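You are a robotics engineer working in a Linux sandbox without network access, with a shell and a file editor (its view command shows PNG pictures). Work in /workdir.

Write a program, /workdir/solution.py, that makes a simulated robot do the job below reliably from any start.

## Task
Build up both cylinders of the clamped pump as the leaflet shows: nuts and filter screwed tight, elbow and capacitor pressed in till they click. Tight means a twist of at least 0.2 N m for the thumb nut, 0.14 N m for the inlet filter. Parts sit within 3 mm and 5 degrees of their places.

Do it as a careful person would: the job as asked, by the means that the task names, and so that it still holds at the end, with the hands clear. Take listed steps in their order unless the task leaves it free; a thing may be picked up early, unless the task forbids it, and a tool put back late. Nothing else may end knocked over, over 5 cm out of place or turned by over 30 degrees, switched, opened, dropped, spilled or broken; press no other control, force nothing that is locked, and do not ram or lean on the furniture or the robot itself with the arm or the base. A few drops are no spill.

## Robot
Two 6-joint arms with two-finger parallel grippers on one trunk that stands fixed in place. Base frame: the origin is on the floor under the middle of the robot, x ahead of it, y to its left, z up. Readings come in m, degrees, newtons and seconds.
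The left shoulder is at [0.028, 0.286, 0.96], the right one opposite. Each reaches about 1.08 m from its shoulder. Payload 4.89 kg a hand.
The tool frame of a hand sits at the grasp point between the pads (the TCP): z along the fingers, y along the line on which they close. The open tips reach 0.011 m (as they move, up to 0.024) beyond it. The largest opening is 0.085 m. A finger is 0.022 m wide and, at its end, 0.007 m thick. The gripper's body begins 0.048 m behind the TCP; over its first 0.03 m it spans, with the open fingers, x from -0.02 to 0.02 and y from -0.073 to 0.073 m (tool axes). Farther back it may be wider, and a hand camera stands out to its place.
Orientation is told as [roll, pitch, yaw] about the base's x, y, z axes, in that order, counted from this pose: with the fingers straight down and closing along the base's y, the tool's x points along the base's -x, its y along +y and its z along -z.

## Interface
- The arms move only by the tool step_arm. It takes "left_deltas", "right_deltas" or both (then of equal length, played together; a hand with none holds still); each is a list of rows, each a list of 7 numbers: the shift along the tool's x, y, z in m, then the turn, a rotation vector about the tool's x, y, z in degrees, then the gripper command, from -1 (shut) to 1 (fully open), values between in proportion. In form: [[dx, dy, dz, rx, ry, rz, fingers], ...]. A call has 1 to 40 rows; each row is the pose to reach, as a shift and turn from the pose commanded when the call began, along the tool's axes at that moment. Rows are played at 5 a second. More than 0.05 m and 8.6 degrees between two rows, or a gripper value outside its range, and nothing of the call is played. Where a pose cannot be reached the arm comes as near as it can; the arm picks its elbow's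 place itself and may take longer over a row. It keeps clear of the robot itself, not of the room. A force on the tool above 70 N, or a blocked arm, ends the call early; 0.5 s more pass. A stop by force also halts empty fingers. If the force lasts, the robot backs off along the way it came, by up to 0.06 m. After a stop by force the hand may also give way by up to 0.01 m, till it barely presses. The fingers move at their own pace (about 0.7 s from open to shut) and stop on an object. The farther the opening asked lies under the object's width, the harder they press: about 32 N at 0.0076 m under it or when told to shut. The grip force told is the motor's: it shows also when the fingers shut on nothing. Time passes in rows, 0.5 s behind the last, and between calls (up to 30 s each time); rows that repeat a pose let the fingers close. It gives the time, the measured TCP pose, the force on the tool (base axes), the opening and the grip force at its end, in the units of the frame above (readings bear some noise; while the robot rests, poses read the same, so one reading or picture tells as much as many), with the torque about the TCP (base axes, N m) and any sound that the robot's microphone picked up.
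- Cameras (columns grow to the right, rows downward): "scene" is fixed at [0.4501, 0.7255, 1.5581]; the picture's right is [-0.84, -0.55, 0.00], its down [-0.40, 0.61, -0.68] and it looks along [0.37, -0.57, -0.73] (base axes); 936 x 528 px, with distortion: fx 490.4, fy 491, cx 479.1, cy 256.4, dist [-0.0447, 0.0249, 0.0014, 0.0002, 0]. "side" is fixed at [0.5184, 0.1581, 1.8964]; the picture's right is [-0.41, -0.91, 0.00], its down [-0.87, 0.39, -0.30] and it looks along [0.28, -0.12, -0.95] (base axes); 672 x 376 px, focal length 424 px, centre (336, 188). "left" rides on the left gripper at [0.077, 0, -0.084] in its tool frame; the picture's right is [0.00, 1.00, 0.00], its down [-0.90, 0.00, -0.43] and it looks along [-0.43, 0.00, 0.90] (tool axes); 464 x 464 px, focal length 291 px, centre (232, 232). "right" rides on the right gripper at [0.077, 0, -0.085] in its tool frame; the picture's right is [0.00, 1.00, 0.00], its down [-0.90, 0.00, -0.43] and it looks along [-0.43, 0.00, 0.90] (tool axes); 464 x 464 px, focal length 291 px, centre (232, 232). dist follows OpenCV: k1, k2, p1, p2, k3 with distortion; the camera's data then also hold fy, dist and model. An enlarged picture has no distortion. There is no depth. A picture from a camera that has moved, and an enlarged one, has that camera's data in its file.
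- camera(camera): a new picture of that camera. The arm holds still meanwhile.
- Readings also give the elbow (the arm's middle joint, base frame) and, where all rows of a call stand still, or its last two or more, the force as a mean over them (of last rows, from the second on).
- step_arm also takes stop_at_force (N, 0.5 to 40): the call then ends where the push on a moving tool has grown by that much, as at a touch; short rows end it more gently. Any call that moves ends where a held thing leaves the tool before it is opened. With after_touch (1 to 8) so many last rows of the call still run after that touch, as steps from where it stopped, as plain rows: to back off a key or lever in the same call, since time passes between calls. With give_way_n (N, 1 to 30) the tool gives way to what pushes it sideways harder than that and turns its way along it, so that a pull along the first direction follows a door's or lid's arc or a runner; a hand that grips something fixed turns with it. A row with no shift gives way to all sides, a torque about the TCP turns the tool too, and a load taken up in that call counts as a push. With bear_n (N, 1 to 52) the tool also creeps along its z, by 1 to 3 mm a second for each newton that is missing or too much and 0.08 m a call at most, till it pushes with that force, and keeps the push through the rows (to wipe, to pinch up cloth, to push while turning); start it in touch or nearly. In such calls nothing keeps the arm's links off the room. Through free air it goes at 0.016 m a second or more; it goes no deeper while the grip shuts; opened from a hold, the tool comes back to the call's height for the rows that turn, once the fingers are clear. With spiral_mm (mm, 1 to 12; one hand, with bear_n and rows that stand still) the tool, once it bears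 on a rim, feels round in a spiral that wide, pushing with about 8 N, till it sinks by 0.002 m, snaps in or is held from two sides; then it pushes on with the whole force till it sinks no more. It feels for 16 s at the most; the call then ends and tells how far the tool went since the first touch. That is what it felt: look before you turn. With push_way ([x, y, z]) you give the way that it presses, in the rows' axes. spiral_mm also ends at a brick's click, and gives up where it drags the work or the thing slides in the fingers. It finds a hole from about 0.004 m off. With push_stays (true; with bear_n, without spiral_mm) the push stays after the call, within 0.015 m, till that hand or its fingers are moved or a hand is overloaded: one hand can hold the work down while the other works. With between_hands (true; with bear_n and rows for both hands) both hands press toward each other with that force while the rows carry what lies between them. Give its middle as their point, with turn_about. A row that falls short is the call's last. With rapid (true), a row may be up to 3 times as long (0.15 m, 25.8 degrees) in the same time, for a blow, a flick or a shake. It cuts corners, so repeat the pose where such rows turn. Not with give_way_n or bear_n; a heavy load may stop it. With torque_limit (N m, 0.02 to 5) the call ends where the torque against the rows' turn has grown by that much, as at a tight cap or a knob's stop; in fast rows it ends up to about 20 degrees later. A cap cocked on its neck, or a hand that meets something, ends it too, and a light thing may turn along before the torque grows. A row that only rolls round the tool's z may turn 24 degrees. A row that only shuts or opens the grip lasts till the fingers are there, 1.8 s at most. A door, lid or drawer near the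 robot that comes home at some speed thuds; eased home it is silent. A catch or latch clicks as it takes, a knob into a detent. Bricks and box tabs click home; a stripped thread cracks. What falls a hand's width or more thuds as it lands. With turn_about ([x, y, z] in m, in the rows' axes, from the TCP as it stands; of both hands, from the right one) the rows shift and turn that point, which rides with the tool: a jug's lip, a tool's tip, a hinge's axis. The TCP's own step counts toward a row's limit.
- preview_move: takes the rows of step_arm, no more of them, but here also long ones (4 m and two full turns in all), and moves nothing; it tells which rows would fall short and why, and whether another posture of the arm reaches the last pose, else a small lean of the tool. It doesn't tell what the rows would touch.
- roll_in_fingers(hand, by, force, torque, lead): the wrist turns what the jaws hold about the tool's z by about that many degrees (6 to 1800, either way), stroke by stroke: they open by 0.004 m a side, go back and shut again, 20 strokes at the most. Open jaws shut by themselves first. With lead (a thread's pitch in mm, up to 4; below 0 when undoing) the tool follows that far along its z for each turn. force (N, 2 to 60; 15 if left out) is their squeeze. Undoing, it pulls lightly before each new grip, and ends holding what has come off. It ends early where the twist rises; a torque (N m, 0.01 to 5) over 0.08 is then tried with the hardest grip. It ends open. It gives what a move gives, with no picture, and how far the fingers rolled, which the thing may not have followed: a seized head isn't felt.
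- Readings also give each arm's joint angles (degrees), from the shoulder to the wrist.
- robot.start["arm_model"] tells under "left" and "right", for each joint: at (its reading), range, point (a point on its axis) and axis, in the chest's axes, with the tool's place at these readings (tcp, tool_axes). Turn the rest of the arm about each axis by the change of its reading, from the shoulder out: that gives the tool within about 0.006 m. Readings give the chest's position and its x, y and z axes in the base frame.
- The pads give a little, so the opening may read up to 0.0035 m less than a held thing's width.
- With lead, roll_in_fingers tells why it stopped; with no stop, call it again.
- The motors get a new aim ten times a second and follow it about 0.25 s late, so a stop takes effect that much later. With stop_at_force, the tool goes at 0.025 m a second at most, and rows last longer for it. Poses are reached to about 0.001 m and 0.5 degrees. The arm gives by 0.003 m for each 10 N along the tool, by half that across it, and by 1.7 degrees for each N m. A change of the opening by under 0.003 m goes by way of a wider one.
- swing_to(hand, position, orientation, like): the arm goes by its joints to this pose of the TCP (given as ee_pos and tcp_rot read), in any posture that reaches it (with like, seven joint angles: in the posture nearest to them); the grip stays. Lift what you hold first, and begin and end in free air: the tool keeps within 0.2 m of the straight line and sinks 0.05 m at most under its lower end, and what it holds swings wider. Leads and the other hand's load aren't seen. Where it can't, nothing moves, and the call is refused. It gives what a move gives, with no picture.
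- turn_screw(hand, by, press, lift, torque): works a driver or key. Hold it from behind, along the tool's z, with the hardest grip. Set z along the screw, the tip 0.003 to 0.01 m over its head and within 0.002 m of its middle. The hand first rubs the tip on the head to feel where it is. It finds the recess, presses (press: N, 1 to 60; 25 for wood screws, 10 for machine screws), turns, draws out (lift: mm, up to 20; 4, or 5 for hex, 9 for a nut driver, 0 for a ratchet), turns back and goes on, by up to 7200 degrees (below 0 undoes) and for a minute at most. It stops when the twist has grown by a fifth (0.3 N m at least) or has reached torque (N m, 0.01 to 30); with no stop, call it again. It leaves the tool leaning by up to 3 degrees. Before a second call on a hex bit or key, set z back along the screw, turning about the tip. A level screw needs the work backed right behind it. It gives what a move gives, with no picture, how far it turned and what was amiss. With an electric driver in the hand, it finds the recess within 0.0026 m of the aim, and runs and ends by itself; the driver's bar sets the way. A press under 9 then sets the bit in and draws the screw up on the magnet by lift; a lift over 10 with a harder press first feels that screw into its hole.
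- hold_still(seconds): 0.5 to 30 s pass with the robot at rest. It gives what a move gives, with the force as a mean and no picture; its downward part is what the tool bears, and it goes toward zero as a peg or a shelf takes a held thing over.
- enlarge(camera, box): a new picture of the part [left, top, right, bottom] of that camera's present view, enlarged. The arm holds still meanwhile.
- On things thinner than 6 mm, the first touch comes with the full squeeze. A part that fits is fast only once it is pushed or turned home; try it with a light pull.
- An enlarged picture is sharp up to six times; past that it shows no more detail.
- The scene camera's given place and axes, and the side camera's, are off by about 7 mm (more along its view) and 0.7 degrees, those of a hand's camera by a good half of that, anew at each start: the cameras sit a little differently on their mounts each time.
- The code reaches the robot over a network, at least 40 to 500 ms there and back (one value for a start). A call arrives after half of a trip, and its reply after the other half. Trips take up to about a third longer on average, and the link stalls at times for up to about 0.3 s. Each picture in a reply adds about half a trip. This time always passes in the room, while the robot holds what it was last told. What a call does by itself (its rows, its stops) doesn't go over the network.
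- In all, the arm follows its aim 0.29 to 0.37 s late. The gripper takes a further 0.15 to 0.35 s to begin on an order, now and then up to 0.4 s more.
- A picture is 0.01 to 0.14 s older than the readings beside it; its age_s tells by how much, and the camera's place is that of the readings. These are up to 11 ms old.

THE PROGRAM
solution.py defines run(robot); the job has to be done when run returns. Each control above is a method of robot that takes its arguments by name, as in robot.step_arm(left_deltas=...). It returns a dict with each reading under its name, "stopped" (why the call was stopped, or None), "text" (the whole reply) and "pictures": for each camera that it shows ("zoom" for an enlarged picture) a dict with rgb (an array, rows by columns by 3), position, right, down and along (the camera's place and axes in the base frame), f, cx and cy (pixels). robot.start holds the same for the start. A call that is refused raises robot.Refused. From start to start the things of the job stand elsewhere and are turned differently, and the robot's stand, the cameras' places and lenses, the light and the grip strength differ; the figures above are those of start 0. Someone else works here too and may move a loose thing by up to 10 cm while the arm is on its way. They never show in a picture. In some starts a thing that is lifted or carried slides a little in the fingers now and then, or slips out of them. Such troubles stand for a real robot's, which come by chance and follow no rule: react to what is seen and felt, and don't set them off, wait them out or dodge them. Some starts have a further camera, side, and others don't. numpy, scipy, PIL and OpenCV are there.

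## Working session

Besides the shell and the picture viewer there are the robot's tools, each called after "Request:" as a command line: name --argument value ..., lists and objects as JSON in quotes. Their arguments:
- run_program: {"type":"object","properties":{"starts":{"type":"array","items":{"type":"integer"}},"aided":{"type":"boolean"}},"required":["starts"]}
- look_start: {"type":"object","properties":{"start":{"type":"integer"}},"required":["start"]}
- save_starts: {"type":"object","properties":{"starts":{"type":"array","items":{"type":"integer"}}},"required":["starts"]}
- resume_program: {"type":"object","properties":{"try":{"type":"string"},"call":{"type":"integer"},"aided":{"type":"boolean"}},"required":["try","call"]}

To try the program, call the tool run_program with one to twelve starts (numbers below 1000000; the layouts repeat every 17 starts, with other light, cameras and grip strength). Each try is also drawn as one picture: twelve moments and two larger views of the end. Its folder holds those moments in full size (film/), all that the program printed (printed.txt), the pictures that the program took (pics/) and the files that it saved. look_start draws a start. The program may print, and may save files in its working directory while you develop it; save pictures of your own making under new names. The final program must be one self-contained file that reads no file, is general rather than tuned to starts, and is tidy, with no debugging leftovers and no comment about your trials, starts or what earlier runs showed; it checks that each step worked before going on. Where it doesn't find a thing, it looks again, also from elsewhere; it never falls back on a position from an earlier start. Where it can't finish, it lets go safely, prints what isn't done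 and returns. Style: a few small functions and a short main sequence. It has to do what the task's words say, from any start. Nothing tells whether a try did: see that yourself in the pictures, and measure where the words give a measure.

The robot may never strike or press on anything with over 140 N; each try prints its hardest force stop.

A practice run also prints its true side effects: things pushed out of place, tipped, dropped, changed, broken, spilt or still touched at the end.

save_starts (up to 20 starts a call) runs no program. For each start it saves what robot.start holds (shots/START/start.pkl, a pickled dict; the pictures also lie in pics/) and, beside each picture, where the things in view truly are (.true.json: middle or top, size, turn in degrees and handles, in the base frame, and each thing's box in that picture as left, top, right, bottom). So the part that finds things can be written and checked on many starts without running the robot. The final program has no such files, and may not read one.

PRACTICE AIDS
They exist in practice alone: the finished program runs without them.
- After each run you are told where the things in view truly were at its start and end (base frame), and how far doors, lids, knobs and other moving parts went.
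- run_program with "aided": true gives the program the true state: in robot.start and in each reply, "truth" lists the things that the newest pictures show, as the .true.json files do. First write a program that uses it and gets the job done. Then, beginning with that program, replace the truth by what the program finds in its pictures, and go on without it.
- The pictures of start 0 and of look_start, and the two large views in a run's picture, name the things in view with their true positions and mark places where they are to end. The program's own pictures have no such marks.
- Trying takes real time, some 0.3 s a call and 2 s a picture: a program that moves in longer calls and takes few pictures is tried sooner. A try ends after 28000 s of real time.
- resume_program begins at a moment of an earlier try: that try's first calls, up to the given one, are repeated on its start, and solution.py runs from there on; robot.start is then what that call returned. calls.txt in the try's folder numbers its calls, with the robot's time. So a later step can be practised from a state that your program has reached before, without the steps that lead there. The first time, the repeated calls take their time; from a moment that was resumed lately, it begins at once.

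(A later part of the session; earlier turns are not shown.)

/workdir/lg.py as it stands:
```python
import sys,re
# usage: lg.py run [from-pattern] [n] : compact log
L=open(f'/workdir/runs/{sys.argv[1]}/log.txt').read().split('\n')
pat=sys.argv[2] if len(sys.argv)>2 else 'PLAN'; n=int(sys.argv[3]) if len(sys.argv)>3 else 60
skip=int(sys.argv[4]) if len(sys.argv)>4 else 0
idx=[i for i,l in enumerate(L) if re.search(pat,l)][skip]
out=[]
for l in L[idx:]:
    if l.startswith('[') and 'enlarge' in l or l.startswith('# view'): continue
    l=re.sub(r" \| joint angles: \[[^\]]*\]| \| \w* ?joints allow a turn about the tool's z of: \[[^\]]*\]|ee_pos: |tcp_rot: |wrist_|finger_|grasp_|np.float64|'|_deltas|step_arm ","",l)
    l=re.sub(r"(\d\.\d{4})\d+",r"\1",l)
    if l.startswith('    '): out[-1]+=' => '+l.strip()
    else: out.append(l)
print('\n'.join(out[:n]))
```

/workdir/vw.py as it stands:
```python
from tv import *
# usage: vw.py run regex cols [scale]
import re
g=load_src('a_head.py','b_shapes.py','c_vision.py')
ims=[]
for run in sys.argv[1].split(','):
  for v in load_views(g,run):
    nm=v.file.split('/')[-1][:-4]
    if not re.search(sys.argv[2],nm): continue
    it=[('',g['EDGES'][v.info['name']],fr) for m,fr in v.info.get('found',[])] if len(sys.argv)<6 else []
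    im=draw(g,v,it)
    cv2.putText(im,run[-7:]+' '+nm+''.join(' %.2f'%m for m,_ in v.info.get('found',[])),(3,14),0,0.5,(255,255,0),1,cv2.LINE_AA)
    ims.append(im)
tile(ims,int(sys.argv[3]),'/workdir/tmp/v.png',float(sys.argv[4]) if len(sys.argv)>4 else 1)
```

```bash
cd /workdir; grep "^#" runs/013_start8/log.txt | grep -v "^# view\|^# truth" | sed 's/np.float64//g; s/, / /g' | cut -c1-170
```

```text
# calibrate left 6 rms 0.085 max 0.375 [3.3642 -4.8922 2.7256 0.0121 -0.0649 -0.0169 -4.4109 -2.554 -2.14 -0.0587]
# pump left [0.7401 -0.1 0.7199] -0.0042 28.4
# calibrate right 6 rms 0.0985 max 0.2557 [-3.3665 2.4358 4.8119 0.4631 -0.2079 -0.4787 -4.542 -2.4928 -1.3074 -0.0061]
# pump right [0.74 -0.1 0.7207] 0.0483 52.3
# PLAN capacitor right 0.2007 False lean [3.5 -6.0622 0.0] [0.5926 0.019 0.7207]
# spot capacitor ((0.96) [-0.3 -0.1 -0.1 -0.0 -0.0 0.0]) ((0.16) [-0.2 -11.3 -0.0 -0.0 0.0 -0.0])
# in hand capacitor [0.9903 0.6837] [0.11 0.59 -0.33 0.24 -0.17 0.0]
# over [0.38 0.11 19.43 -0.06 0.13 -0.01] force [-0.4 0.1 -0.5]
# down [-0.32 0.21 16.24 0.04 0.12 -0.01] force [1.0 0.8 -1.6]
# spiral [-0.42 0.71 -1.16 0.14 0.22 -0.0] force [1.42 0.01 2.91]
# spot capacitor ((0.98) [0.1 -0.0 -0.2 -0.0 -0.0 -0.0]) ((0.36) [0.6 -10.3 -0.0 -0.0 -0.0 -0.0])
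# PLAN sleeve right 0.018 False lean [0.0 -0.0 0.0] [0.6731 0.1017 0.7207]
# spot sleeve ((1.0) [-0.5 0.2 -0.1 -0.0 -0.0 -0.0])
# in hand sleeve [0.8897 0.8095] [-0.11 0.15 -1.17 0.04 0.01 0.0]
# over [0.78 -0.33 31.45 0.14 0.01 0.05] force [0.0 -0.3 -0.9]
# down [-0.16 0.15 -0.95 0.14 -0.09 0.15] force [0.1 -0.1 2.7]
# spot sleeve ((0.48) [-0.4 -0.4 -0.1 -0.0 -0.0 -0.0]) ((0.21) [5.4 -12.3 0.0 0.0 -0.0 -0.0])
# PLAN sleeve right 0.0203 False lean [-0.0 0.0 0.0] [0.5579 -0.2779 0.7207]
# spot sleeve ((0.92) [-0.8 -0.3 -0.1 -0.0 0.0 0.0])
# in hand sleeve [0.7929 0.8348] [-0.02 -0.1 -0.52 -0.11 -0.37 0.0]
# over [-0.06 0.87 31.27 0.2 0.13 -0.15] force [-0.2 -0.2 -0.1]
# down [0.86 -0.19 -0.23 0.19 0.03 -0.15] force [-0.9 0.4 0.1]
# spot sleeve ((0.49) [0.7 -0.1 -0.2 -0.0 -0.0 -0.0]) ((0.06) [-27.7 3.6 0.0 -0.0 -0.0 -0.0])
# PLAN plate right 0.0763 False lean [0.0 0.0 -0.0] [0.6923 -0.3842 0.7207]
# spot plate ((0.97) [-0.4 -0.2 -0.2 -0.0 -0.0 -0.0]) ((0.28) [-0.4 -20.8 -0.1 -0.0 -0.0 -0.4])
# in hand plate [0.7778 1.0 0.9375] [-0.04 0.33 -0.53 0.02 -0.09 0.05]
# over [-0.18 -0.69 43.75 -0.18 0.21 0.06] force [0.6 -0.5 -0.5]
# down [-0.1 0.04 -0.65 -0.08 0.01 0.06] force [0.9 0.1 2.3]
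# spot plate ((0.82) [-0.3 -0.4 -0.1 -0.0 -0.0 0.1]) ((0.27) [-0.2 19.9 -0.1 -0.0 -0.0 -0.3])
# PLAN plate right 0.061 False lean [0.0 -0.0 0.0] [0.6236 0.2149 0.7207]
# spot plate ((0.98) [-0.1 -0.4 -0.1 -0.0 0.0 0.0]) ((0.15) [0.3 46.8 -0.0 -0.0 0.0 -1.0])
# in hand plate [0.7963 0.9688 0.9375] [-0.02 -0.14 -0.84 -0.16 -0.09 0.2]
# over [-0.33 -0.64 43.35 -0.26 -0.09 0.21] force [0.2 -0.3 -1.9]
# down [-0.67 0.04 33.65 -0.06 0.01 0.01] force [-0.5 -1.5 -1.5]
# spiral [0.13 -0.85 -0.35 0.44 0.5 -0.99] force [-0.26 -1.18 4.72]
# spot plate ((0.82) [0.2 -1.2 -0.1 -0.0 -0.0 -1.0]) ((0.28) [-0.1 -21.3 -0.0 0.0 -0.0 -1.0])
# PLAN reed right 0.0865 False lean [0.0 -0.0 0.0] [0.8282 -0.3951 0.7417]
# spot reed ((1.0) [0.4 -0.3 -0.0 -0.0 -0.0 -0.0]) ((0.21) [-9.6 -0.1 -0.0 -0.0 -0.0 -0.1])
# in hand reed [0.3877 0.9668] [-0.04 -0.14 -0.3 -0.78 -0.04 -0.14]
# over [-0.11 0.18 11.77 0.12 -0.04 0.0] force [-0.2 -0.7 0.2]
# down [-0.24 -1.52 3.07 0.12 0.06 0.01] force [-0.2 0.1 1.7]
# spot reed ((0.87) [-0.6 -1.2 -0.0 -0.0 -0.0 0.6]) ((0.1) [-29.7 -1.0 -0.0 -0.0 -0.0 -0.2])
# PLAN reed left 0.5501 False lean [-0.0021 -7.0 0.0] [0.825 0.2186 0.7417]
# spot reed ((0.98) [-0.1 0.4 -0.1 -0.0 0.0 -0.1]) ((0.2) [9.8 1.4 -0.0 0.0 -0.0 -0.1])
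# in hand reed [0.4752 0.9618] [-0.35 -0.13 -0.69 -1.78 0.03 -0.1]
# over [0.18 0.36 11.33 0.12 -0.08 0.18] force [0.0 0.3 -1.9]
# down [-0.42 -0.04 3.73 0.12 -0.08 0.18] force [-0.1 -0.1 0.0]
# spot reed ((0.7) [-0.5 1.7 -0.0 0.0 -0.0 -0.7]) ((0.18) [-10.4 4.3 -0.0 0.0 0.0 -0.8])
# PLAN keeper left 0.1077 False lean [-0.0 0.0 0.0] [0.826 0.1703 0.7417]
# spot keeper ((0.92) [-0.4 -0.6 0.0 0.0 0.0 0.9]) ((0.21) [9.6 -0.9 0.0 0.0 0.0 0.8])
# in hand keeper [0.6538 0.7931] [-0.39 0.79 -0.63 1.81 -0.03 -0.01]
# over [-0.37 0.13 10.09 -0.09 0.07 -0.15] force [-0.4 -0.5 -0.4]
# down [-0.17 -0.43 -0.31 0.01 0.07 -0.15] force [-0.2 -0.1 2.2]
# spot keeper ((0.88) [0.1 -1.0 0.0 -0.0 -0.0 0.2]) ((0.22) [10.1 -2.4 0.0 0.0 0.0 0.0])
# PLAN keeper right 0.3408 False lean [-0.0 0.0 0.0] [0.8296 -0.3473 0.7417]
# spot keeper ((0.89) [0.1 0.0 0.0 0.0 0.0 1.1]) ((0.23) [-0.1 11.6 0.0 0.0 0.0 0.9])
# in hand keeper [0.9231 0.7931] [-0.02 0.68 -0.66 2.01 -0.09 0.03]
# over [0.11 0.23 10.74 0.31 -0.09 -0.13] force [-0.5 0.8 0.3]
# down [0.01 -0.47 -0.36 0.31 -0.09 -0.13] force [-0.2 0.0 0.6]
# spot keeper ((0.83) [-0.0 -1.4 0.0 -0.0 0.0 0.7]) ((0.11) [-0.2 -20.4 0.0 0.0 -0.0 -87.7])
# PLAN gasket right 0.1048 False lean [-0.0 -0.0001 0.0] [0.826 -0.4679 0.7417]
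# spot gasket ((0.85) [-0.5 -0.4 -0.3 -0.0 0.0 -0.1]) ((0.15) [-0.2 -67.6 0.0 -0.0 0.0 -0.1])
# in hand gasket [0.8148 0.8663] [-0.2 0.74 -0.92 -0.09 0.44 -0.05]
# over [0.05 1.38 33.12 0.01 -0.16 0.19] force [-0.4 0.7 0.0]
# down [-0.36 0.18 28.42 0.01 -0.16 0.19] force [0.9 -0.3 1.2]
# spiral [-0.29 1.53 -0.36 0.44 -1.76 2.09] force [0.24 -0.13 6.55]
# spot gasket ((0.82) [0.0 0.5 -0.3 -0.0 -0.0 0.4]) ((0.19) [-3.2 -66.6 0.0 -0.0 -0.0 0.4])
# PLAN gasket left 0.5344 False lean [-0.0218 -7.0 0.0] [0.8269 0.2901 0.7417]
# not arrived [-0.0154 -0.0065 0.0051 -0.3 0.0034 -1.3]
# spot gasket ((0.64) [-0.7 -1.1 -0.2 -0.0 -0.0 -0.3]) ((0.15) [-0.5 -68.4 0.0 -0.0 -0.0 -0.1])
# in hand gasket [0.9444 0.8874] [-0.44 1.74 -1.36 -0.07 1.34 0.06]
# over [-0.47 -0.36 32.65 0.14 0.24 -0.01] force [0.0 0.4 0.7]
# down [-0.17 0.14 29.25 0.14 0.24 -0.01] force [0.2 0.7 0.0]
# spiral [-0.12 1.61 -0.86 0.04 0.44 -0.39] force [-0.09 0.24 5.07]
# spot gasket ((0.48) [0.3 -0.4 -0.1 -0.0 0.0 0.7]) ((0.19) [-0.9 -67.6 0.0 0.0 0.0 -0.3])
# PLAN inlet head left 0.2814 False lean [-0.0 -0.0 0.0] [0.704 0.3771 0.7207]
# spot inlet head ((0.77) [-0.3 0.5 -0.3 -0.0 0.0 -0.0]) ((0.14) [-15.0 -13.6 -0.1 -0.0 0.0 -92.8])
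# in hand inlet head [0.2946 1.0 1.0 1.0] [-0.44 0.3 -1.07 -0.58 0.18 0.08]
# over [0.22 -0.13 31.42 0.22 -0.02 0.18] force [0.3 0.5 -2.6]
# down [0.12 0.88 -1.39 0.02 -0.02 0.18] force [-0.2 0.4 -0.7]
# spot inlet head ((0.23) [0.0 -2.2 -0.0 -0.0 -0.0 -7.8]) ((0.15) [-25.2 -8.6 -0.0 -0.0 -0.0 -143.6])
# PLAN outlet head right 0.8054 False lean [0.0 -0.0 0.0] [0.6248 -0.5008 0.7207]
# spot outlet head ((0.66) [0.5 0.2 -0.2 0.0 -0.0 -0.3]) ((0.1) [0.3 36.6 -0.0 -0.0 -0.0 178.7])
# in hand outlet head [0.4595 0.9474 1.0 0.5919] [0.15 -1.04 -1.32 0.33 -0.12 0.19]
# over [0.07 0.22 31.47 -0.27 -0.12 0.14] force [0.5 -0.5 -1.9]
# down [-1.13 0.47 27.87 -0.17 -0.12 0.14] force [0.6 0.8 -1.6]
# spiral [0.02 -0.35 -2.14 0.24 0.18 -1.36] force [0.99 0.08 3.86]
# spot outlet head ((0.26) [-0.5 3.3 -0.0 -0.0 -0.0 8.7]) ((0.11) [-15.2 -12.5 -0.0 -0.0 0.0 -94.2])
# PLAN nut right 0.1727 False lean [-0.0 -0.0 0.0] [0.6592 -0.321 0.7207]
# spot nut ((1.0) [-0.4 -0.3 0.1 0.0 0.0 -0.0]) ((0.12) [-0.8 -15.6 0.0 0.0 0.0 -0.0])
# in hand nut [0.7292 1.0] [-0.0 -0.45 -0.15 0.05 -0.35 -0.0]
# over [-0.45 -0.1 9.43 0.15 -0.15 -0.05] force [0.1 0.6 -1.6]
# down [-0.14 -0.54 6.13 0.05 -0.15 -0.05] force [0.0 0.0 0.4]
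# spiral [-0.16 -0.44 5.92 0.95 -0.05 -0.05] force [-1.02 -1.21 7.22]
# rolled [-0.31 0.65 3.43 -0.98 0.79 -149.94] force [0.09 0.13 -0.05]
# rolled [-0.15 0.08 1.23 -0.98 0.78 -149.54] force [-0.13 0.0 -0.17]
# rolled [0.14 0.02 0.62 1.14 -0.29 -4.45] force [0.03 0.13 0.09]
# spot nut ((1.0) [-0.0 -0.2 0.1 0.0 -0.0 -0.0]) ((0.14) [15.0 -2.4 0.0 0.0 0.0 -0.0])
# PLAN nut right 0.1906 False lean [0.0 -0.0 0.0] [0.6126 -0.3533 0.7207]
# spot nut ((1.0) [-0.4 -0.2 0.1 0.0 -0.0 0.0]) ((0.11) [-0.3 -15.6 0.0 0.0 -0.0 0.0])
# in hand nut [0.6875 0.875] [0.08 -0.32 -0.21 0.15 0.29 0.0]
# over [-0.22 0.1 9.19 -0.15 -0.21 0.05] force [-0.2 0.7 -1.2]
# down [-0.08 -0.34 5.89 -0.15 -0.31 -0.05] force [-0.3 -0.4 0.0]
# rolled [-0.2 0.26 3.39 0.31 -0.69 -149.85] force [-0.01 0.07 0.11]
# rolled [-0.28 -0.06 1.79 -0.88 -0.44 -149.65] force [-0.07 0.16 -0.11]
# rolled [-0.31 -0.1 1.89 -0.44 0.21 -112.55] force [-0.24 -0.13 0.06]
# spot nut ((1.0) [-0.2 0.5 0.1 -0.0 -0.0 -0.0]) ((0.21) [16.0 -20.4 -0.0 0.0 0.0 -0.0])
# PLAN nut right 0.1976 False lean [-0.0 -0.0 0.0] [0.6713 -0.2693 0.7207]
# spot nut ((0.98) [-0.7 0.2 0.1 0.0 -0.0 -0.0]) ((0.12) [-10.4 -11.7 -0.0 -0.0 0.0 0.0])
# in hand nut [0.7292 0.9375] [-0.03 -0.39 -0.15 0.06 -0.2 -0.0]
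# over [-0.12 -0.41 9.52 0.06 -0.3 0.15] force [-0.3 -0.7 -0.7]
# down [0.23 -0.71 5.92 0.06 -0.2 0.15] force [0.3 -0.8 1.0]
# rolled [0.02 0.09 2.32 -0.61 0.53 -140.14] force [0.0 0.13 0.11]
# rolled [-0.02 0.13 0.82 -1.02 0.52 -139.74] force [-0.05 0.14 -0.22]
# rolled [-0.09 -0.33 0.22 -0.04 0.0 -6.25] force [0.08 0.01 -0.15]
# spot nut ((1.0) [0.3 -0.7 0.1 0.0 -0.0 -0.0]) ((0.15) [10.7 10.6 -0.0 -0.0 0.0 -0.0])
# PLAN nut right 0.2864 False lean [0.0 0.0 -0.0] [0.8603 -0.2033 0.7207]
# spot nut ((0.98) [-0.3 -0.3 0.1 0.0 -0.0 0.0]) ((0.15) [-9.7 -11.8 -0.0 0.0 -0.0 0.0])
# in hand nut [0.7292 0.9375] [0.01 -0.41 -0.17 -0.08 0.13 0.0]
# over [-0.35 -0.32 8.6 0.22 -0.07 0.05] force [0.2 -0.4 -0.2]
# down [0.25 -0.92 6.0 0.22 -0.07 0.05] force [-0.1 -0.1 -0.7]
# rolled [0.12 0.37 3.0 1.03 0.35 -140.24] force [0.22 0.12 -0.07]
# rolled [-0.34 0.51 1.4 -0.27 -0.26 -139.95] force [-0.23 -0.11 -0.07]
# rolled [0.06 -0.53 1.5 -0.88 0.13 0.35] force [0.11 -0.06 -0.09]
# spot nut ((1.0) [0.3 -0.5 0.1 0.0 0.0 -0.0]) ((0.12) [-12.0 25.6 0.0 -0.0 -0.0 -0.0])
# PLAN elbow right 0.3249 False lean [0.0 -0.0 0.0] [0.723 -0.4905 0.7207]
# spot elbow ((0.43) [0.2 -0.5 -0.0 0.0 0.0 0.4]) ((0.41) [-0.7 -11.7 -0.0 0.0 0.0 -1.1])
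# TROUBLE the elbow is not where it was
# PLAN elbow right 0.3258 False lean [0.0 0.0 -0.0] [0.7234 -0.4902 0.7207]
# spot elbow ((0.41) [-0.3 -11.3 -0.0 -0.0 0.0 -0.7]) ((0.32) [0.3 -0.2 -0.0 0.0 0.0 0.0])
# TROUBLE the elbow is not where it was
# PLAN elbow right 0.3268 False lean [0.0 0.0 -0.0] [0.7235 -0.4908 0.7207]
# spot elbow ((0.41) [-0.2 -11.3 -0.0 -0.0 0.0 -1.6]) ((0.25) [0.6 -0.4 -0.0 0.0 0.0 0.1])
# TROUBLE the elbow is not where it was
# TROUBLE no elbow is within reach
```

```bash
cd /workdir && grep "^#" runs/013_start0/log.txt | grep -v "^# view\|^# truth" | sed 's/np.float64//g; s/, / /g' | cut -c1-170; python lg.py 013_start0 PLAN 8 2
```

```text
# calibrate left 6 rms 0.1495 max 0.4214 [-2.4259 3.201 -4.3071 0.4026 -0.7164 -0.0029 6.2944 -2.3325 2.7768 -0.2432]
# pump left [0.7898 0.0001 0.7209] -0.0719 32.9
# calibrate right 6 rms 0.1148 max 0.3171 [-2.0248 -1.5741 -8.1774 -0.2545 -0.12 0.3705 6.1665 -2.2942 2.478 -0.1526]
# pump right [0.7897 0.0001 0.7206] 0.0187 61.6
# PLAN capacitor right 0.2376 False lean [1.8117 -6.7615 0.0] [0.6379 -0.0524 0.7209]
# spot capacitor ((0.98) [-0.2 -0.2 -0.2 -0.0 -0.0 0.0]) ((0.16) [0.2 -12.1 -0.0 -0.0 0.0 0.0])
# in hand capacitor [0.9371 0.6811] [-0.15 0.33 -0.54 0.03 -0.11 0.0]
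# over [-0.49 -0.29 20.18 -0.07 -0.21 0.16] force [0.1 -0.1 -0.3]
# down [0.61 0.11 15.58 -0.07 -0.21 0.16] force [-0.2 0.6 -0.2]
# spiral [0.11 0.51 -1.43 -0.17 -0.21 0.06] force [-0.11 0.58 3.38]
# spot capacitor ((0.85) [0.1 -0.6 -0.2 -0.0 -0.0 0.0]) ((0.32) [0.5 -11.4 -0.0 -0.0 0.0 0.0])
# PLAN sleeve left 0.3068 False lean [-0.0 0.0 0.0] [0.7158 0.278 0.7209]
# spot sleeve ((0.99) [-0.1 1.8 -0.3 -0.0 0.0 0.0])
# in hand sleeve [0.8694 0.7647] [-0.17 0.8 -0.81 -0.59 -0.07 0.0]
# over [0.17 0.05 31.59 0.11 0.03 0.27] force [0.4 0.6 0.7]
# down [0.21 0.32 -0.7 0.31 0.23 0.28] force [3.0 0.6 0.2]
# spot sleeve ((0.48) [0.7 -0.4 -0.0 -0.0 0.0 0.0]) ((0.11) [29.4 35.1 -0.0 0.0 0.0 0.0])
# PLAN sleeve right 2.2021 False lean [-1.8117 -6.7615 0.0] [0.8973 -0.0455 0.7209]
# spot sleeve ((0.77) [-0.4 0.6 -0.4 -0.0 0.0 -0.0])
# TROUBLE the fingers met something on the way to the sleeve
# PLAN sleeve right 2.1047 False lean [-1.8118 -6.7617 0.0] [0.8967 -0.0457 0.7205]
# spot sleeve ((0.94) [-0.4 0.2 -0.2 0.0 -0.0 -0.0])
# TROUBLE the fingers met something on the way to the sleeve
# PLAN sleeve right 2.2376 False lean [-1.8117 -6.7616 0.0] [0.8964 -0.0461 0.7203]
# spot sleeve ((0.94) [0.3 0.3 -0.1 0.0 0.0 -0.0])
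# TROUBLE the fingers met something on the way to the sleeve
# PLAN sleeve right 2.2516 False lean [-1.8117 -6.7615 0.0] [0.8962 -0.0457 0.7202]
# spot sleeve ((0.99) [0.3 -0.7 -0.1 -0.0 -0.0 -0.0])
# TROUBLE the fingers met something on the way to the sleeve
# PLAN sleeve right 2.2021 False lean [-1.8117, -6.7615, 0.0] [0.8973, -0.0455, 0.7209]
[95] {left: 16 rows, last [0.4391, 0.4571, -0.117, -0.1057, 0.6904, -14.8361, 0.3647]} => clock: 237.4 | [0.4817, 0.6177, 1.1018] | [0.2, 0.1, 0.0] | force: [-0.2, 0.8, -0.8] | torque: [-0.02, -0.02, -0.01] | gap: 0.0581 | force: 0.1
[96] {right: 21 rows, last [-0.3668, 0.5346, 0.0764, 9.2723, 0.6294, -157.2169, 0.4118]} => clock: 243.5 | [0.8477, -0.0842, 1.0239] | [-0.8, 6.8, 157.5] | force: [0.6, -0.6, -0.7] | torque: [-0.01, 0.01, 0.0] | gap: 0.0599 | force: 0.0
[97] {right: 5 rows, last [0.0094, -0.0528, 0.1788, 0.0611, 0.2317, -7.4723, 0.4118]} => clock: 245.6 | [0.8956, -0.0455, 0.8488] | [0.0, 6.8, 164.7] | force: [0.5, -0.4, -1.0] | torque: [0.01, 0.01, 0.01] | gap: 0.0599 | force: 0.0
# spot sleeve ((0.77), [-0.4, 0.6, -0.4, -0.0, 0.0, -0.0])
[99] {right: 5 rows, last [-0.0064, 0.0003, 0.048, 0.018, 0.1002, -0.1489, 0.4118]} => clock: 249.1 | [0.8939, -0.0446, 0.7992] | [0.0, 6.8, 165.2] | force: [-0.4, 0.8, -0.5] | torque: [0.0, 0.02, 0.01] | gap: 0.0599 | force: 0.1
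[100] {right: 11 rows, last [-0.0038, 0.0004, 0.0407, 0.0, -0.0, -0.0, 0.4118], stop_at_force: 6} => clock: 252.2 | [0.895, -0.0457, 0.7654] | [0.1, 6.7, 165.2] | force: [-0.2, 0.6, 0.9] | torque: [0.04, -0.01, 0.01] | gap: 0.0599 | force: 0.2 | stopped in row 11 (right hand): the force on the tool changed by as much as was asked; the commanded pose now lies on the rows line, as far along as the tool got
[101] {right: 2 rows, last [0.0103, 0.0001, -0.0823, 0.0, -0.0, 0.0, 0.4118]} => clock: 253.6 | [0.8958, -0.0459, 0.85] | [0.0, 6.8, 165.2] | force: [0.0, -0.8, -0.5] | torque: [-0.01, -0.02, 0.0] | gap: 0.0599 | force: 0.1
```

```bash
cd /workdir && grep -A1 "roll_in" runs/013_start8/log.txt | grep -v "^--" | sed 's/ | joint angles[^|]*//; s/ee_pos: //; s/| torque[^|]*//; s/| wrist_force[^|]*//; s/| mean force[^|]*//' | cut -c1-520; grep "^# truth" runs/013_start8/log.txt | tail -1; grep -B3 -A3 "not arrived" runs/013_start8/log.txt | cut -c1-900; grep -o "heard[^|]*" runs/013_start8/log.txt | sort | uniq -c
```

```text
[357] roll_in_fingers {'hand': 'right', 'by': 1080, 'lead': 1, 'torque': 0.27999999999999997}
    clock: 735.5 | [0.774, -0.0345, 0.9407] | tcp_rot: [-0.1, 0.9, -134.9] | finger_gap: 0.0373 | grasp_force: 0.0| fingers rolled: 1050.0 | strokes: 7
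[359] roll_in_fingers {'hand': 'right', 'by': 1080, 'lead': 1, 'torque': 0.27999999999999997}
    clock: 801.5 | [0.7735, -0.0348, 0.9385] | tcp_rot: [-0.1, 0.9, -134.5] | finger_gap: 0.0378 | grasp_force: 0.1| fingers rolled: 900.0 | strokes: 6
[361] roll_in_fingers {'hand': 'right', 'by': 1080, 'lead': 1, 'torque': 0.27999999999999997}
    clock: 850.7 | [0.7738, -0.0347, 0.9379] | tcp_rot: [0.2, -1.0, 10.6] | finger_gap: 0.0371 | grasp_force: 0.1| fingers rolled: 271.0 | strokes: 5 | stopped: the twist at the wrist rose to the torque asked for
[384] roll_in_fingers {'hand': 'right', 'by': 1080, 'lead': 1, 'torque': 0.27999999999999997}
    clock: 949.2 | [0.7063, -0.0343, 0.9409] | tcp_rot: [-0.2, -0.5, -135.1] | finger_gap: 0.0374 | grasp_force: 0.0| fingers rolled: 1050.0 | strokes: 7
[386] roll_in_fingers {'hand': 'right', 'by': 1080, 'lead': 1, 'torque': 0.27999999999999997}
    clock: 1013.9 | [0.7061, -0.0347, 0.9393] | tcp_rot: [-1.0, -0.1, -134.9] | finger_gap: 0.0374 | grasp_force: 0.1| fingers rolled: 900.0 | strokes: 6
[388] roll_in_fingers {'hand': 'right', 'by': 1080, 'lead': 1, 'torque': 0.27999999999999997}
    clock: 1054.0 | [0.706, -0.0346, 0.9394] | tcp_rot: [-0.5, 0.4, -97.8] | finger_gap: 0.0374 | grasp_force: 0.0| fingers rolled: 145.0 | strokes: 4 | stopped: the twist at the wrist rose to the torque asked for
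[410] roll_in_fingers {'hand': 'right', 'by': 1080, 'lead': 1, 'torque': 0.27999999999999997}
    clock: 1151.2 | [0.7737, -0.1657, 0.9402] | tcp_rot: [0.1, 0.6, -140.2] | finger_gap: 0.0378 | grasp_force: 0.1| fingers rolled: 1040.0 | strokes: 7
[412] roll_in_fingers {'hand': 'right', 'by': 1080, 'lead': 1, 'torque': 0.27999999999999997}
    clock: 1217.4 | [0.7738, -0.1658, 0.9387] | tcp_rot: [-0.2, 0.7, -139.8] | finger_gap: 0.0378 | grasp_force: 0.0| fingers rolled: 900.0 | strokes: 6
[414] roll_in_fingers {'hand': 'right', 'by': 1080, 'lead': 1, 'torque': 0.27999999999999997}
    clock: 1255.1 | [0.7739, -0.1656, 0.9381] | tcp_rot: [0.4, 0.1, -6.3] | finger_gap: 0.0378 | grasp_force: 0.0| fingers rolled: 256.0 | strokes: 4 | stopped: the twist at the wrist rose to the torque asked for
[437] roll_in_fingers {'hand': 'right', 'by': 1080, 'lead': 1, 'torque': 0.27999999999999997}
    clock: 1352.6 | [0.706, -0.1656, 0.9404] | tcp_rot: [0.6, -0.2, -140.1] | finger_gap: 0.0377 | grasp_force: 0.2| fingers rolled: 1040.0 | strokes: 7
[439] roll_in_fingers {'hand': 'right', 'by': 1080, 'lead': 1, 'torque': 0.27999999999999997}
    clock: 1417.2 | [0.7065, -0.1655, 0.9388] | tcp_rot: [-0.5, -0.3, -139.8] | finger_gap: 0.0377 | grasp_force: 0.1| fingers rolled: 900.0 | strokes: 6
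[441] roll_in_fingers {'hand': 'right', 'by': 1080, 'lead': 1, 'torque': 0.27999999999999997}
    clock: 1462.3 | [0.7062, -0.1655, 0.9389] | tcp_rot: [-0.1, 0.7, 0.5] | finger_gap: 0.0365 | grasp_force: 0.0| fingers rolled: 200.0 | strokes: 5 | stopped: the twist at the wrist rose to the torque asked for
# truth sleeve [0.0, 65.0] z[122, 156] y173.0 t0; plate [-1.0, -66.0] z[156, 175] y89.0 t0; reed [-0.0, -65.0] z[166, 167] y-91.0 t0; keeper [0.0, 65.0] z[167, 174] y-90.0 t0; gasket [-0.0, -66.0] z[166, 168] y-91.0 t0; head [0.0, 65.0] z[168, 194] y-90.0 t0; sleeve [-0.0, -66.0] z[122, 156] y-95.0 t0; plate [0.0, 65.0] z[156, 175] y-90.0 t0; reed [0.0, 65.0] z[166, 167] y-90.0 t0; keeper [-1.0, -65.0] z[167, 174] y-91.0 t0; gasket [1.0, 65.0] z[166, 168] y-90.0 t0; head [-0.0, -66.0] z[168, 194] y-91.0 t0; nut [-34.0, -66.0] z[190, 202] y-45.0 t0; nut [34.0, -66.0] z[190, 202] y-137.0 t0; nut [34.0, 66.0] z[190, 202] y-16.0 t0
# PLAN gasket left 0.5344 False lean [-0.0218, -7.0, 0.0] [0.8269, 0.2901, 0.7417]
[274] step_arm {'right_deltas': '16 rows, last [0.2928, -0.5736, -0.0659, -2.1467, 0.2086, 3.1966, 0.5059]'}
    clock: 508.6 | ee_pos: [0.4952, -0.6263, 1.095] | tcp_rot: [0.3, 0.0, 1.3] | wrist_force: [0.4, -0.5, 0.1] | torque: [-0.01, -0.01, 0.03] | finger_gap: 0.0648 | grasp_force: 0.1 | joint angles: [-41.6, -3.6, 0.0, 100.4, 96.7, 89.8, -42.9] | right joints allow a turn about the tool's z of: [210.0, -130.0]
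# not arrived [-0.0154, -0.0065, 0.0051, -0.3, 0.0034, -1.3]
[275] step_arm {'right_deltas': '1 rows, last [0.0152, 0.0069, -0.0051, 0.3, -0.0034, 1.3, 0.5059]'}
    clock: 509.6 | ee_pos: [0.4792, -0.6196, 1.1] | tcp_rot: [0.1, -0.1, 0.0] | wrist_force: [0.0, 0.4, 0.2] | torque: [0.02, 0.01, -0.03] | finger_gap: 0.0648 | grasp_force: 0.0 | joint angles: [-42.3, -6.1, 0.0, 102.1, 96.0, 89.9, -42.3] | right joints allow a turn about the tool's z of: [210.0, -130.0]
[276] step_arm {'left_deltas': '15 rows, last [-0.3466, -0.3297, 0.25, -0.0451, -7.1001, 0.0815, 0.5529]'}
      1 heard: snap 
```

```bash
cd /workdir && ls -l --time-style=full-iso runs/013_start8/state_* | awk '{print $7,$9}' | sed 's/\.[0-9]* runs.013_start8.state_/ /; s/.pkl//' | while read t s; do n=${s#*_}; echo -n "$t $s $(sed -n ${n}p runs/013_start8/calls.txt | cut -d' ' -f2); "; done; ls -l --time-style=full-iso runs/013_start8/views | head -3; python vw.py 013_start8 'hand_(reed|keeper|gasket|inlet|nut|plate)' 4 0.5
```

```text
17:35:14 00_49 120.5; 17:35:53 01_72 159.3; 17:36:35 02_94 196.5; 17:37:15 03_115 230.6; 17:37:46 04_137 266.3; 17:38:45 05_161 321.4; 17:39:13 06_184 353.1; 17:39:45 07_203 385.2; 17:40:20 08_227 418.1; 17:40:54 09_250 454.1; 17:42:20 10_273 504.0; 17:43:09 11_298 545.7; 17:43:44 12_315 577.4; 17:45:36 13_338 638.7; 17:49:30 14_366 855.7; 17:53:59 15_393 1059.2; 17:57:36 16_419 1259.4; 18:01:46 17_446 1466.8; total 23672
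-rw-r--r-- 1 agent agent 298526 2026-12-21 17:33:00.620830869 +0000 001_calibrate.pkl
-rw-r--r-- 1 agent agent 304511 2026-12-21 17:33:05.194986327 +0000 002_calibrate.pkl
```

View /workdir/tmp/v.png

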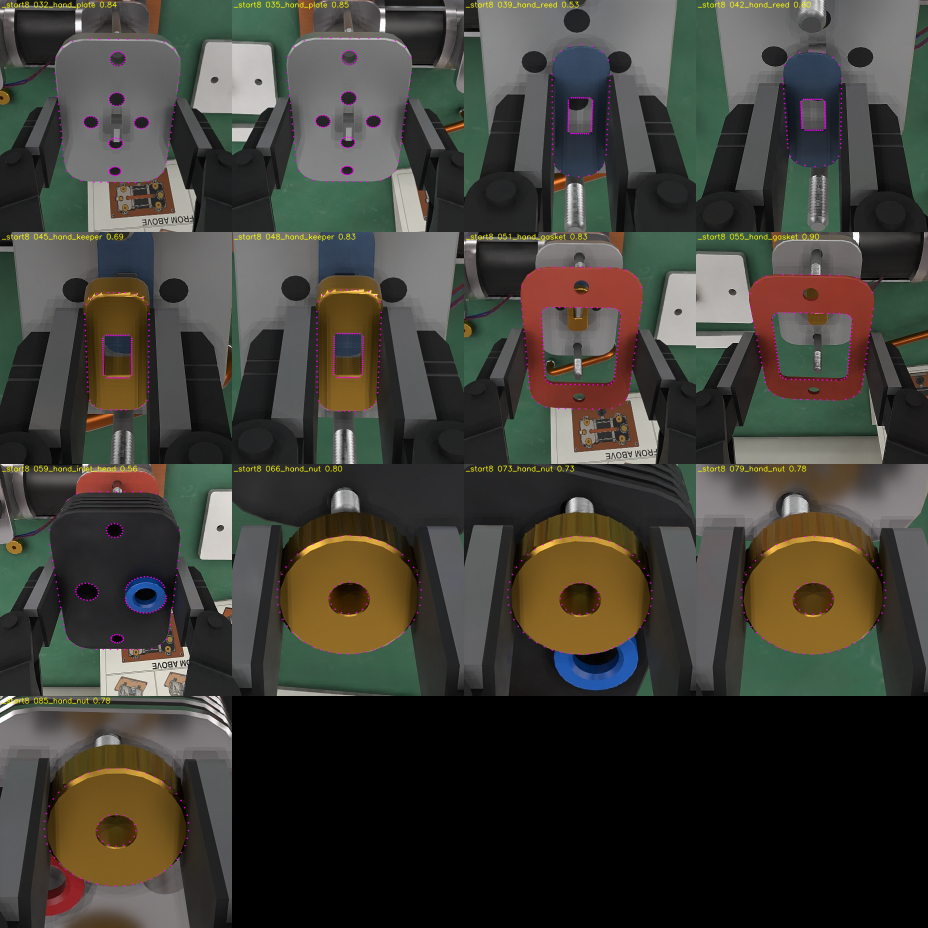

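```bash
cd /workdir && python vw.py 013_start8 'spot_elbow' 3 0.8; cp tmp/v.png tmp/v1.png; ls runs/013_start0/film; python - <<'EOF'
import cv2,glob,numpy as np
f=sorted(glob.glob('/workdir/runs/013_start0/film/*'))
print([cv2.imread(x).shape for x in f[:2]])
EOF
sed -n 99,101p runs/013_start0/calls.txt; grep -A1 "^\[100\]" runs/013_start0/log.txt | cut -c1-600
```

```text
00_0s.png
01_19s.png
02_33s.png
03_54s.png
04_81s.png
05_108s.png
06_132s.png
07_160s.png
08_194s.png
09_229s.png
10_258s.png
11_288s.png
[(400, 640, 3), (400, 640, 3)]
99 249.1 s step_arm
100 252.2 s step_arm
101 253.6 s step_arm
[100] step_arm {'right_deltas': '11 rows, last [-0.0038, 0.0004, 0.0407, 0.0, -0.0, -0.0, 0.4118]', 'stop_at_force': 6}
    clock: 252.2 | ee_pos: [0.895, -0.0457, 0.7654] | tcp_rot: [0.1, 6.7, 165.2] | wrist_force: [-0.2, 0.6, 0.9] | torque: [0.04, -0.01, 0.01] | finger_gap: 0.0599 | grasp_force: 0.2 | joint angles: [16.7, 71.9, 0.0, 32.3, 109.9, 93.5, -148.7] | right joints allow a turn about the tool's z of: [320.0, -20.0] | stopped in row 11 (right hand): the force on the tool changed by as much as was asked; the commanded pose now lies on the row's line, as far along as the tool got
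```

View /workdir/tmp/v1.png

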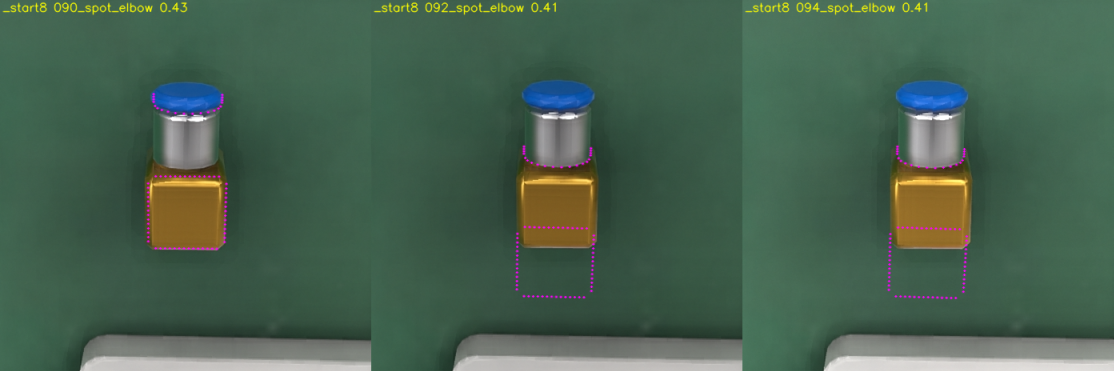

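```bash
cd /workdir && cat > solution.py <<'EOF'
import numpy as np, cv2
def run(robot):
    for dz in (0.001, 0.001, 0.001, 0.001):
        r = robot.step_arm(right_deltas=[[0, 0, dz, 0, 0, 0, 0.4118]] * 5)
        print(r["right_ee_pos"], r["right_wrist_force"], r["right_torque"], r["right_finger_gap"], r["stopped"])
    for cam, box in (("scene", [400, 100, 680, 320]), ("side", None), ("left", None), ("right", None)):
        p = robot.enlarge(camera=cam, box=box)["pictures"]["zoom"] if box else robot.camera(camera=cam)["pictures"][cam]
        cv2.imwrite(f"my_{cam}.png", p["rgb"][..., ::-1])
EOF
```

```text
(no output)
```

Request:
resume_program --try "013_start0" --call 100

```text
start 0: the program ran to its end; ended at 251 s after 8 calls; force stops 0; side effects: none; picture: runs/014_start0/film.png
truly, at the start (base frame, m): short sleeve middle [0.718, 0.278, 0.737], turned 160.0 degrees; ported valve plate middle [0.621, 0.337, 0.73], turned 6.0 degrees; valve reed middle [0.874, 0.313, 0.742], turned -82.0 degrees; reed keeper middle [0.881, 0.266, 0.744], turned -82.0 degrees; head gasket middle [0.863, 0.384, 0.742], turned -82.0 degrees; inlet head middle [0.674, 0.474, 0.733], turned -38.0 degrees; short sleeve middle [0.896, -0.046, 0.737], turned -1.0 degrees; ported valve plate middle [0.702, -0.238, 0.73], turned -103.0 degrees; valve reed middle [0.889, -0.286, 0.742], turned -92.0 degrees; reed keeper middle [0.89, -0.238, 0.744], turned -92.0 degrees; head gasket middle [0.886, -0.358, 0.742], turned -92.0 degrees; outlet head middle [0.76, -0.449, 0.733], turned 22.0 degrees; cross pipe middle [1.065, -0.234, 0.74], turned -114.0 degrees; thumb nut middle [0.68, 0.192, 0.726], turned 63.0 degrees; thumb nut middle [0.905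, 0.092, 0.726], turned -86.0 degrees; thumb nut middle [0.62, 0.007, 0.726], turned -75.0 degrees
truly, at the end (base frame, m): short sleeve middle [0.79, 0.066, 0.859], turned 146.0 degrees; ported valve plate middle [0.621, 0.337, 0.73], turned 6.0 degrees; valve reed middle [0.874, 0.313, 0.742], turned -82.0 degrees; reed keeper middle [0.881, 0.266, 0.744], turned -82.0 degrees; head gasket middle [0.863, 0.384, 0.742], turned -82.0 degrees; inlet head middle [0.674, 0.474, 0.733], turned -38.0 degrees; short sleeve middle [0.896, -0.046, 0.737], turned -1.0 degrees; ported valve plate middle [0.702, -0.238, 0.73], turned -103.0 degrees; valve reed middle [0.889, -0.286, 0.742], turned -92.0 degrees; reed keeper middle [0.89, -0.238, 0.744], turned -92.0 degrees; head gasket middle [0.886, -0.358, 0.742], turned -92.0 degrees; outlet head middle [0.76, -0.449, 0.733], turned 22.0 degrees; cross pipe middle [1.065, -0.234, 0.74], turned -114.0 degrees; thumb nut middle [0.68, 0.192, 0.726], turned 63.0 degrees; thumb nut middle [0.905, 0.092, 0.726], turned -86.0 degrees; thumb nut middle [0.62, 0.007, 0.726], turned -75.0 degrees
[0.8912, -0.0453, 0.7657] [-0.5, 0.7, 1.8] [-0.01, 0.12, 0.03] 0.0601 None
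[0.8916, -0.0452, 0.7656] [-0.3, 0.3, 4.6] [0.01, 0.21, -0.02] 0.0601 None
[0.8914, -0.0454, 0.7654] [2.5, 0.4, 5.5] [-0.02, 0.52, 0.03] 0.0601 None
[0.8918, -0.0453, 0.7657] [-1.6, 0.3, 9.1] [0.0, 0.35, 0.03] 0.0601 None
```

```bash
cd /workdir; python - <<'EOF'
import cv2,numpy as np
a=[cv2.imread(f'runs/014_start0/my_{n}.png') for n in ('scene','right','side')]
a=[cv2.resize(x,(int(x.shape[1]*500/x.shape[0]),500)) for x in a[:2]]
cv2.imwrite('tmp/v.png',np.hstack(a))
EOF
```

```text
(no output)
```

View /workdir/tmp/v.png

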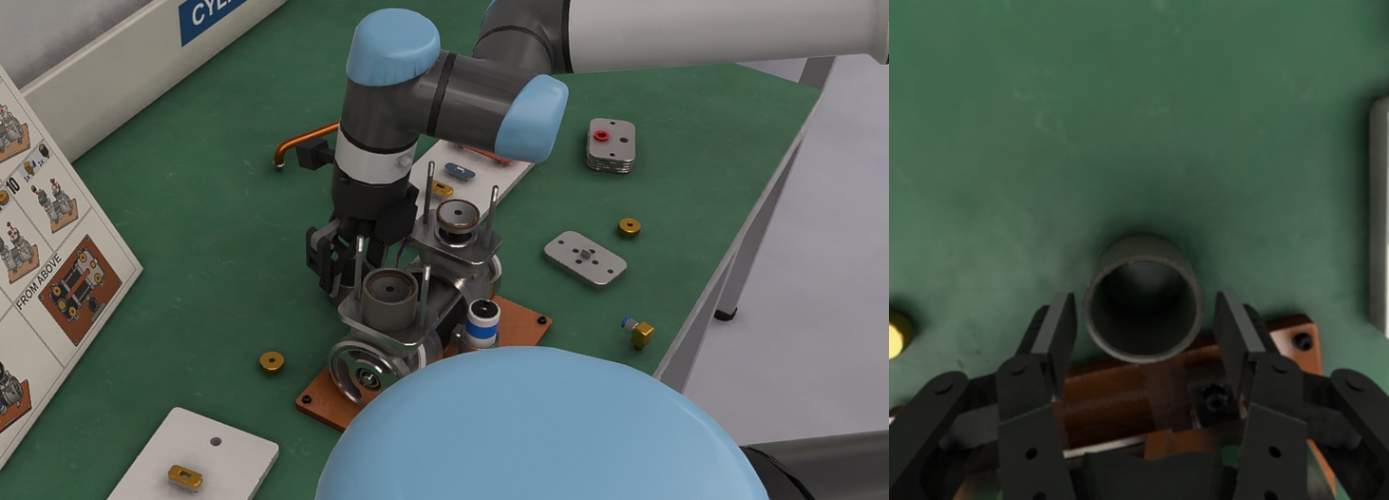

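```bash
cd /workdir && cat t3.py t5.py t10.py t11.py t9.py; ls tmp | head -50
```

```text
from tv import *
import json, glob, sys, os
os.environ['OMP_NUM_THREADS']='1'
cv2.setNumThreads(1)
g=load_src('a_head.py','b_shapes.py','c_vision.py')
globals().update({k:v for k,v in g.items() if not k.startswith('__')})
ONLY=sys.argv[1:] if __name__=='__main__' else []
def one(s):
    vs=load_views(g,RUNS[s],'survey'); out=[]; T={}
    for k,v in enumerate(vs):
        c=v.info['centre']
        for name,kind in KINDS.items():
            if ONLY and name not in ONLY: continue
            t=time.time()
            for mark,fr in sightings(v,EDGES[name],c+UP*kind.perch*MM,0.24,kind.turns,kind.count+2):
                out.append((name,k,mark,fr))
            T[name]=T.get(name,0)+time.time()-t
    return s,out,T
if __name__=='__main__':
    from multiprocessing import Pool
    R={}
    with Pool(2) as p:
        for s,out,T in p.imap(one,range(17)):
            R[s]=out
            if s<2: print({k:round(v,1) for k,v in T.items()})
    if ONLY:
        old=pickle.load(open('tmp/det.pkl','rb')); R={s:R[s]+[o for o in old[s] if o[0] not in ONLY] for s in R}
    pickle.dump(R,open('tmp/det.pkl','wb'))
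    for name,kind in KINDS.items():
        line=[]
        if ONLY and name not in ONLY: continue
        for s in R:
            c=sorted([o for o in R[s] if o[0]==name],key=lambda o:-o[2]); kept=[]
            for o in c:
                if all(apart(o[3],q[3])>0.02 for q in kept): kept.append(o)
            line.append('%d/%d'%(100*kept[kind.count-1][2],100*kept[kind.count][2]))
        print(name,' '.join(line))
from t3 import *
R=pickle.load(open('tmp/det.pkl','rb'))
def crop(v,fr,edges,label,half=0.04,px=200,over=True):
    c=fr[:3,3]+UP*0.015; u=v.pixels(c); r=half/v.grain(c); sc=px/(2*r)
    M=np.array([[sc,0,px/2-sc*u[0]],[0,sc,px/2-sc*u[1]]])
    im=cv2.warpAffine(v.rgb,M,(px,px),flags=cv2.INTER_CUBIC)
    if over:
      for e in edges:
        pts,_=outline(v,e,fr)
        for p in v.pixels(pts)@M[:,:2].T+M[:,2]: cv2.circle(im,(int(p[0]*16),int(p[1]*16)),12,(255,0,255),-1,cv2.LINE_AA,4)
    cv2.putText(im,label,(2,12),0,0.4,(255,255,0),1,cv2.LINE_AA)
    return im
if __name__=='__main__':
    ims=[]
    name=sys.argv[1]; half=float(sys.argv[2])
    for s in R:
        vs=load_views(g,RUNS[s],'survey')
        c=sorted([o for o in R[s] if o[0]==name],key=lambda o:-o[2])
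        for o in c[:2]: ims.append(crop(vs[o[1]],o[3],EDGES[name],f'{s} v{o[1]} {o[2]:.2f}',half))
    tile(ims,8,f'tmp/{name}.png')
from t9 import *
def patch(s,b):
    if s==10: b.parts.append(Part('pipe',pose((1.093,-0.345,0.72))@spun(157+90),1))
    if s==14: b.parts.append(Part('pipe',pose((1.097,-0.396,0.72))@spun(-121+90),1))
def seq(s):
    b=make(s); out=[]; t=time.time()
    patch(s,b)
    for seat in LEAFLET:
        for _ in range(3):
            try: pl=choose(b,seat)
            except Trouble as e: out.append('!!'+str(e)); break
            room=Room(b,pl.part); b.busy=[pl.arm]
            ga=room.gaps(pl.arm,[pl.start@pl.hold]); gb=room.gaps(pl.arm,[pl.end@pl.hold])
            lean=np.linalg.norm(lean_and_spin(pl.start@pl.hold)[0])
            if pl.cost>2 or lean>15: out.append('%s%s %s c%.1f t%d (%d,%d|%d,%d)'%(seat.name,'*' if pl.staged else '',pl.arm.name[0],pl.cost,round(lean),*[min(99,1000*x) for x in ga+gb]))
            pl.part.frame=pl.end
            if not pl.staged: pl.part.fitted=True; break
    return s,out,time.time()-t
if __name__=='__main__':
    from multiprocessing import Pool
    with Pool(2) as p:
        for s,o,t in p.imap(seq,[int(a) for a in sys.argv[1:]] or range(17)): print(s,'%ds'%t,'; '.join(o),flush=True)
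from t10 import *
def bare(s):
    b=make(s); patch(s,b); out=[]
    for part in b.known():
        L=carry(np.linalg.inv(b.pump),part.frame[:3,3])
        if L[0]<0.05 or abs(L[1])>0.2: continue
        room=Room(b,part); best=(np.inf,)
        for arm in b.arms:
            for lean,hold in holds(part.name,False):
                r,fr=room.best(arm,likenesses(part.frame,part.name),hold,0.03)
                if r+(lean/20)**2<best[0]: best=(r+(lean/20)**2,arm,lean,fr@hold)
        if best[0]>2: out.append('%s (%d,%d) %s c%.1f t%d gaps %d %d'%(part.name,L[0]*1e3,L[1]*1e3,best[1].name[0],best[0],best[2],*[min(99,1e3*x) for x in room.gaps(best[1],[best[3]])]))
    return s,out
if __name__=='__main__':
    from multiprocessing import Pool
    with Pool(2) as p:
        for s,o in p.imap(bare,range(17)): print(s,'; '.join(o),flush=True)
from tv import *
import os
g=load_src('a_head.py','b_shapes.py','c_vision.py','d_arm.py','e_bench.py','f_survey.py','g_plan.py')
g['note']=g['keep']=lambda *a,**k:None
globals().update({k:v for k,v in g.items() if not k.startswith('__')})
cv2.setNumThreads(1)
class R: pass
def make(s):
    r=R(); r.start=pickle.load(open(f'shots/{s}/start.pkl','rb'))
    b=Bench(r); vs=load_views(g,RUNS[s],'survey'); b.pump=vs[0].info['pump']
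    f=f'tmp/parts{s}.pkl'
    if os.path.exists(f): b.parts=[Part(*p) for p in pickle.load(open(f,'rb'))]
    else:
        for v in vs: note_parts(b,v,v.info['centre'],0.23)
        pickle.dump([(p.name,p.frame,p.grade) for p in b.parts],open(f,'wb'))
    chart(b,vs)
    return b
def picture(b):
    im=np.zeros((850//2,1400//2,3),np.uint8)
    def put(P,col):
        L=carry(np.linalg.inv(b.pump),P); o=np.argsort(L[:,2]); L=L[o]
        for p in L:
            c=col if col is not None else (80+int(min(p[2],0.27)*600),80,80)
            cv2.circle(im,(int((0.7-p[1])*500),int((0.5-p[0])*500)),1,c,-1)
    put(b.bare,(0,90,0)); put(b.scenery,None)
    for p in b.known(): put(part_solid(p),(255,255,0))
    return im
def one(s):
    b=make(s)
    weak=[(p.name,round(p.grade,2)) for p in b.known() if p.grade<0.8]
    extra=[(p.name,round(p.grade,2)) for p in b.parts if p not in b.known() and p.grade>0.6]
    return s,len(b.known()),weak,extra,picture(b)
if __name__=='__main__':
    from multiprocessing import Pool
    ims=[]
    with Pool(2) as p:
        for s,n,w,e,im in p.imap(one,range(17)): print(s,n,w,'extra',e,flush=True); ims.append(im)
    tile(ims[:9],3,'tmp/maps.png',0.9)
a.png
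an1.py
b.png
cal0_left.npy
det.pkl
elbow.png
exp1.py
maps.png
parts0.pkl
parts1.pkl
parts10.pkl
parts11.pkl
parts12.pkl
parts13.pkl
parts14.pkl
parts15.pkl
parts16.pkl
parts2.pkl
parts3.pkl
parts4.pkl
parts5.pkl
parts6.pkl
parts7.pkl
parts8.pkl
parts9.pkl
pipe.png
pistons.png
s.png
s14.png
s6.png
v.png
v1.png
weak.png
```

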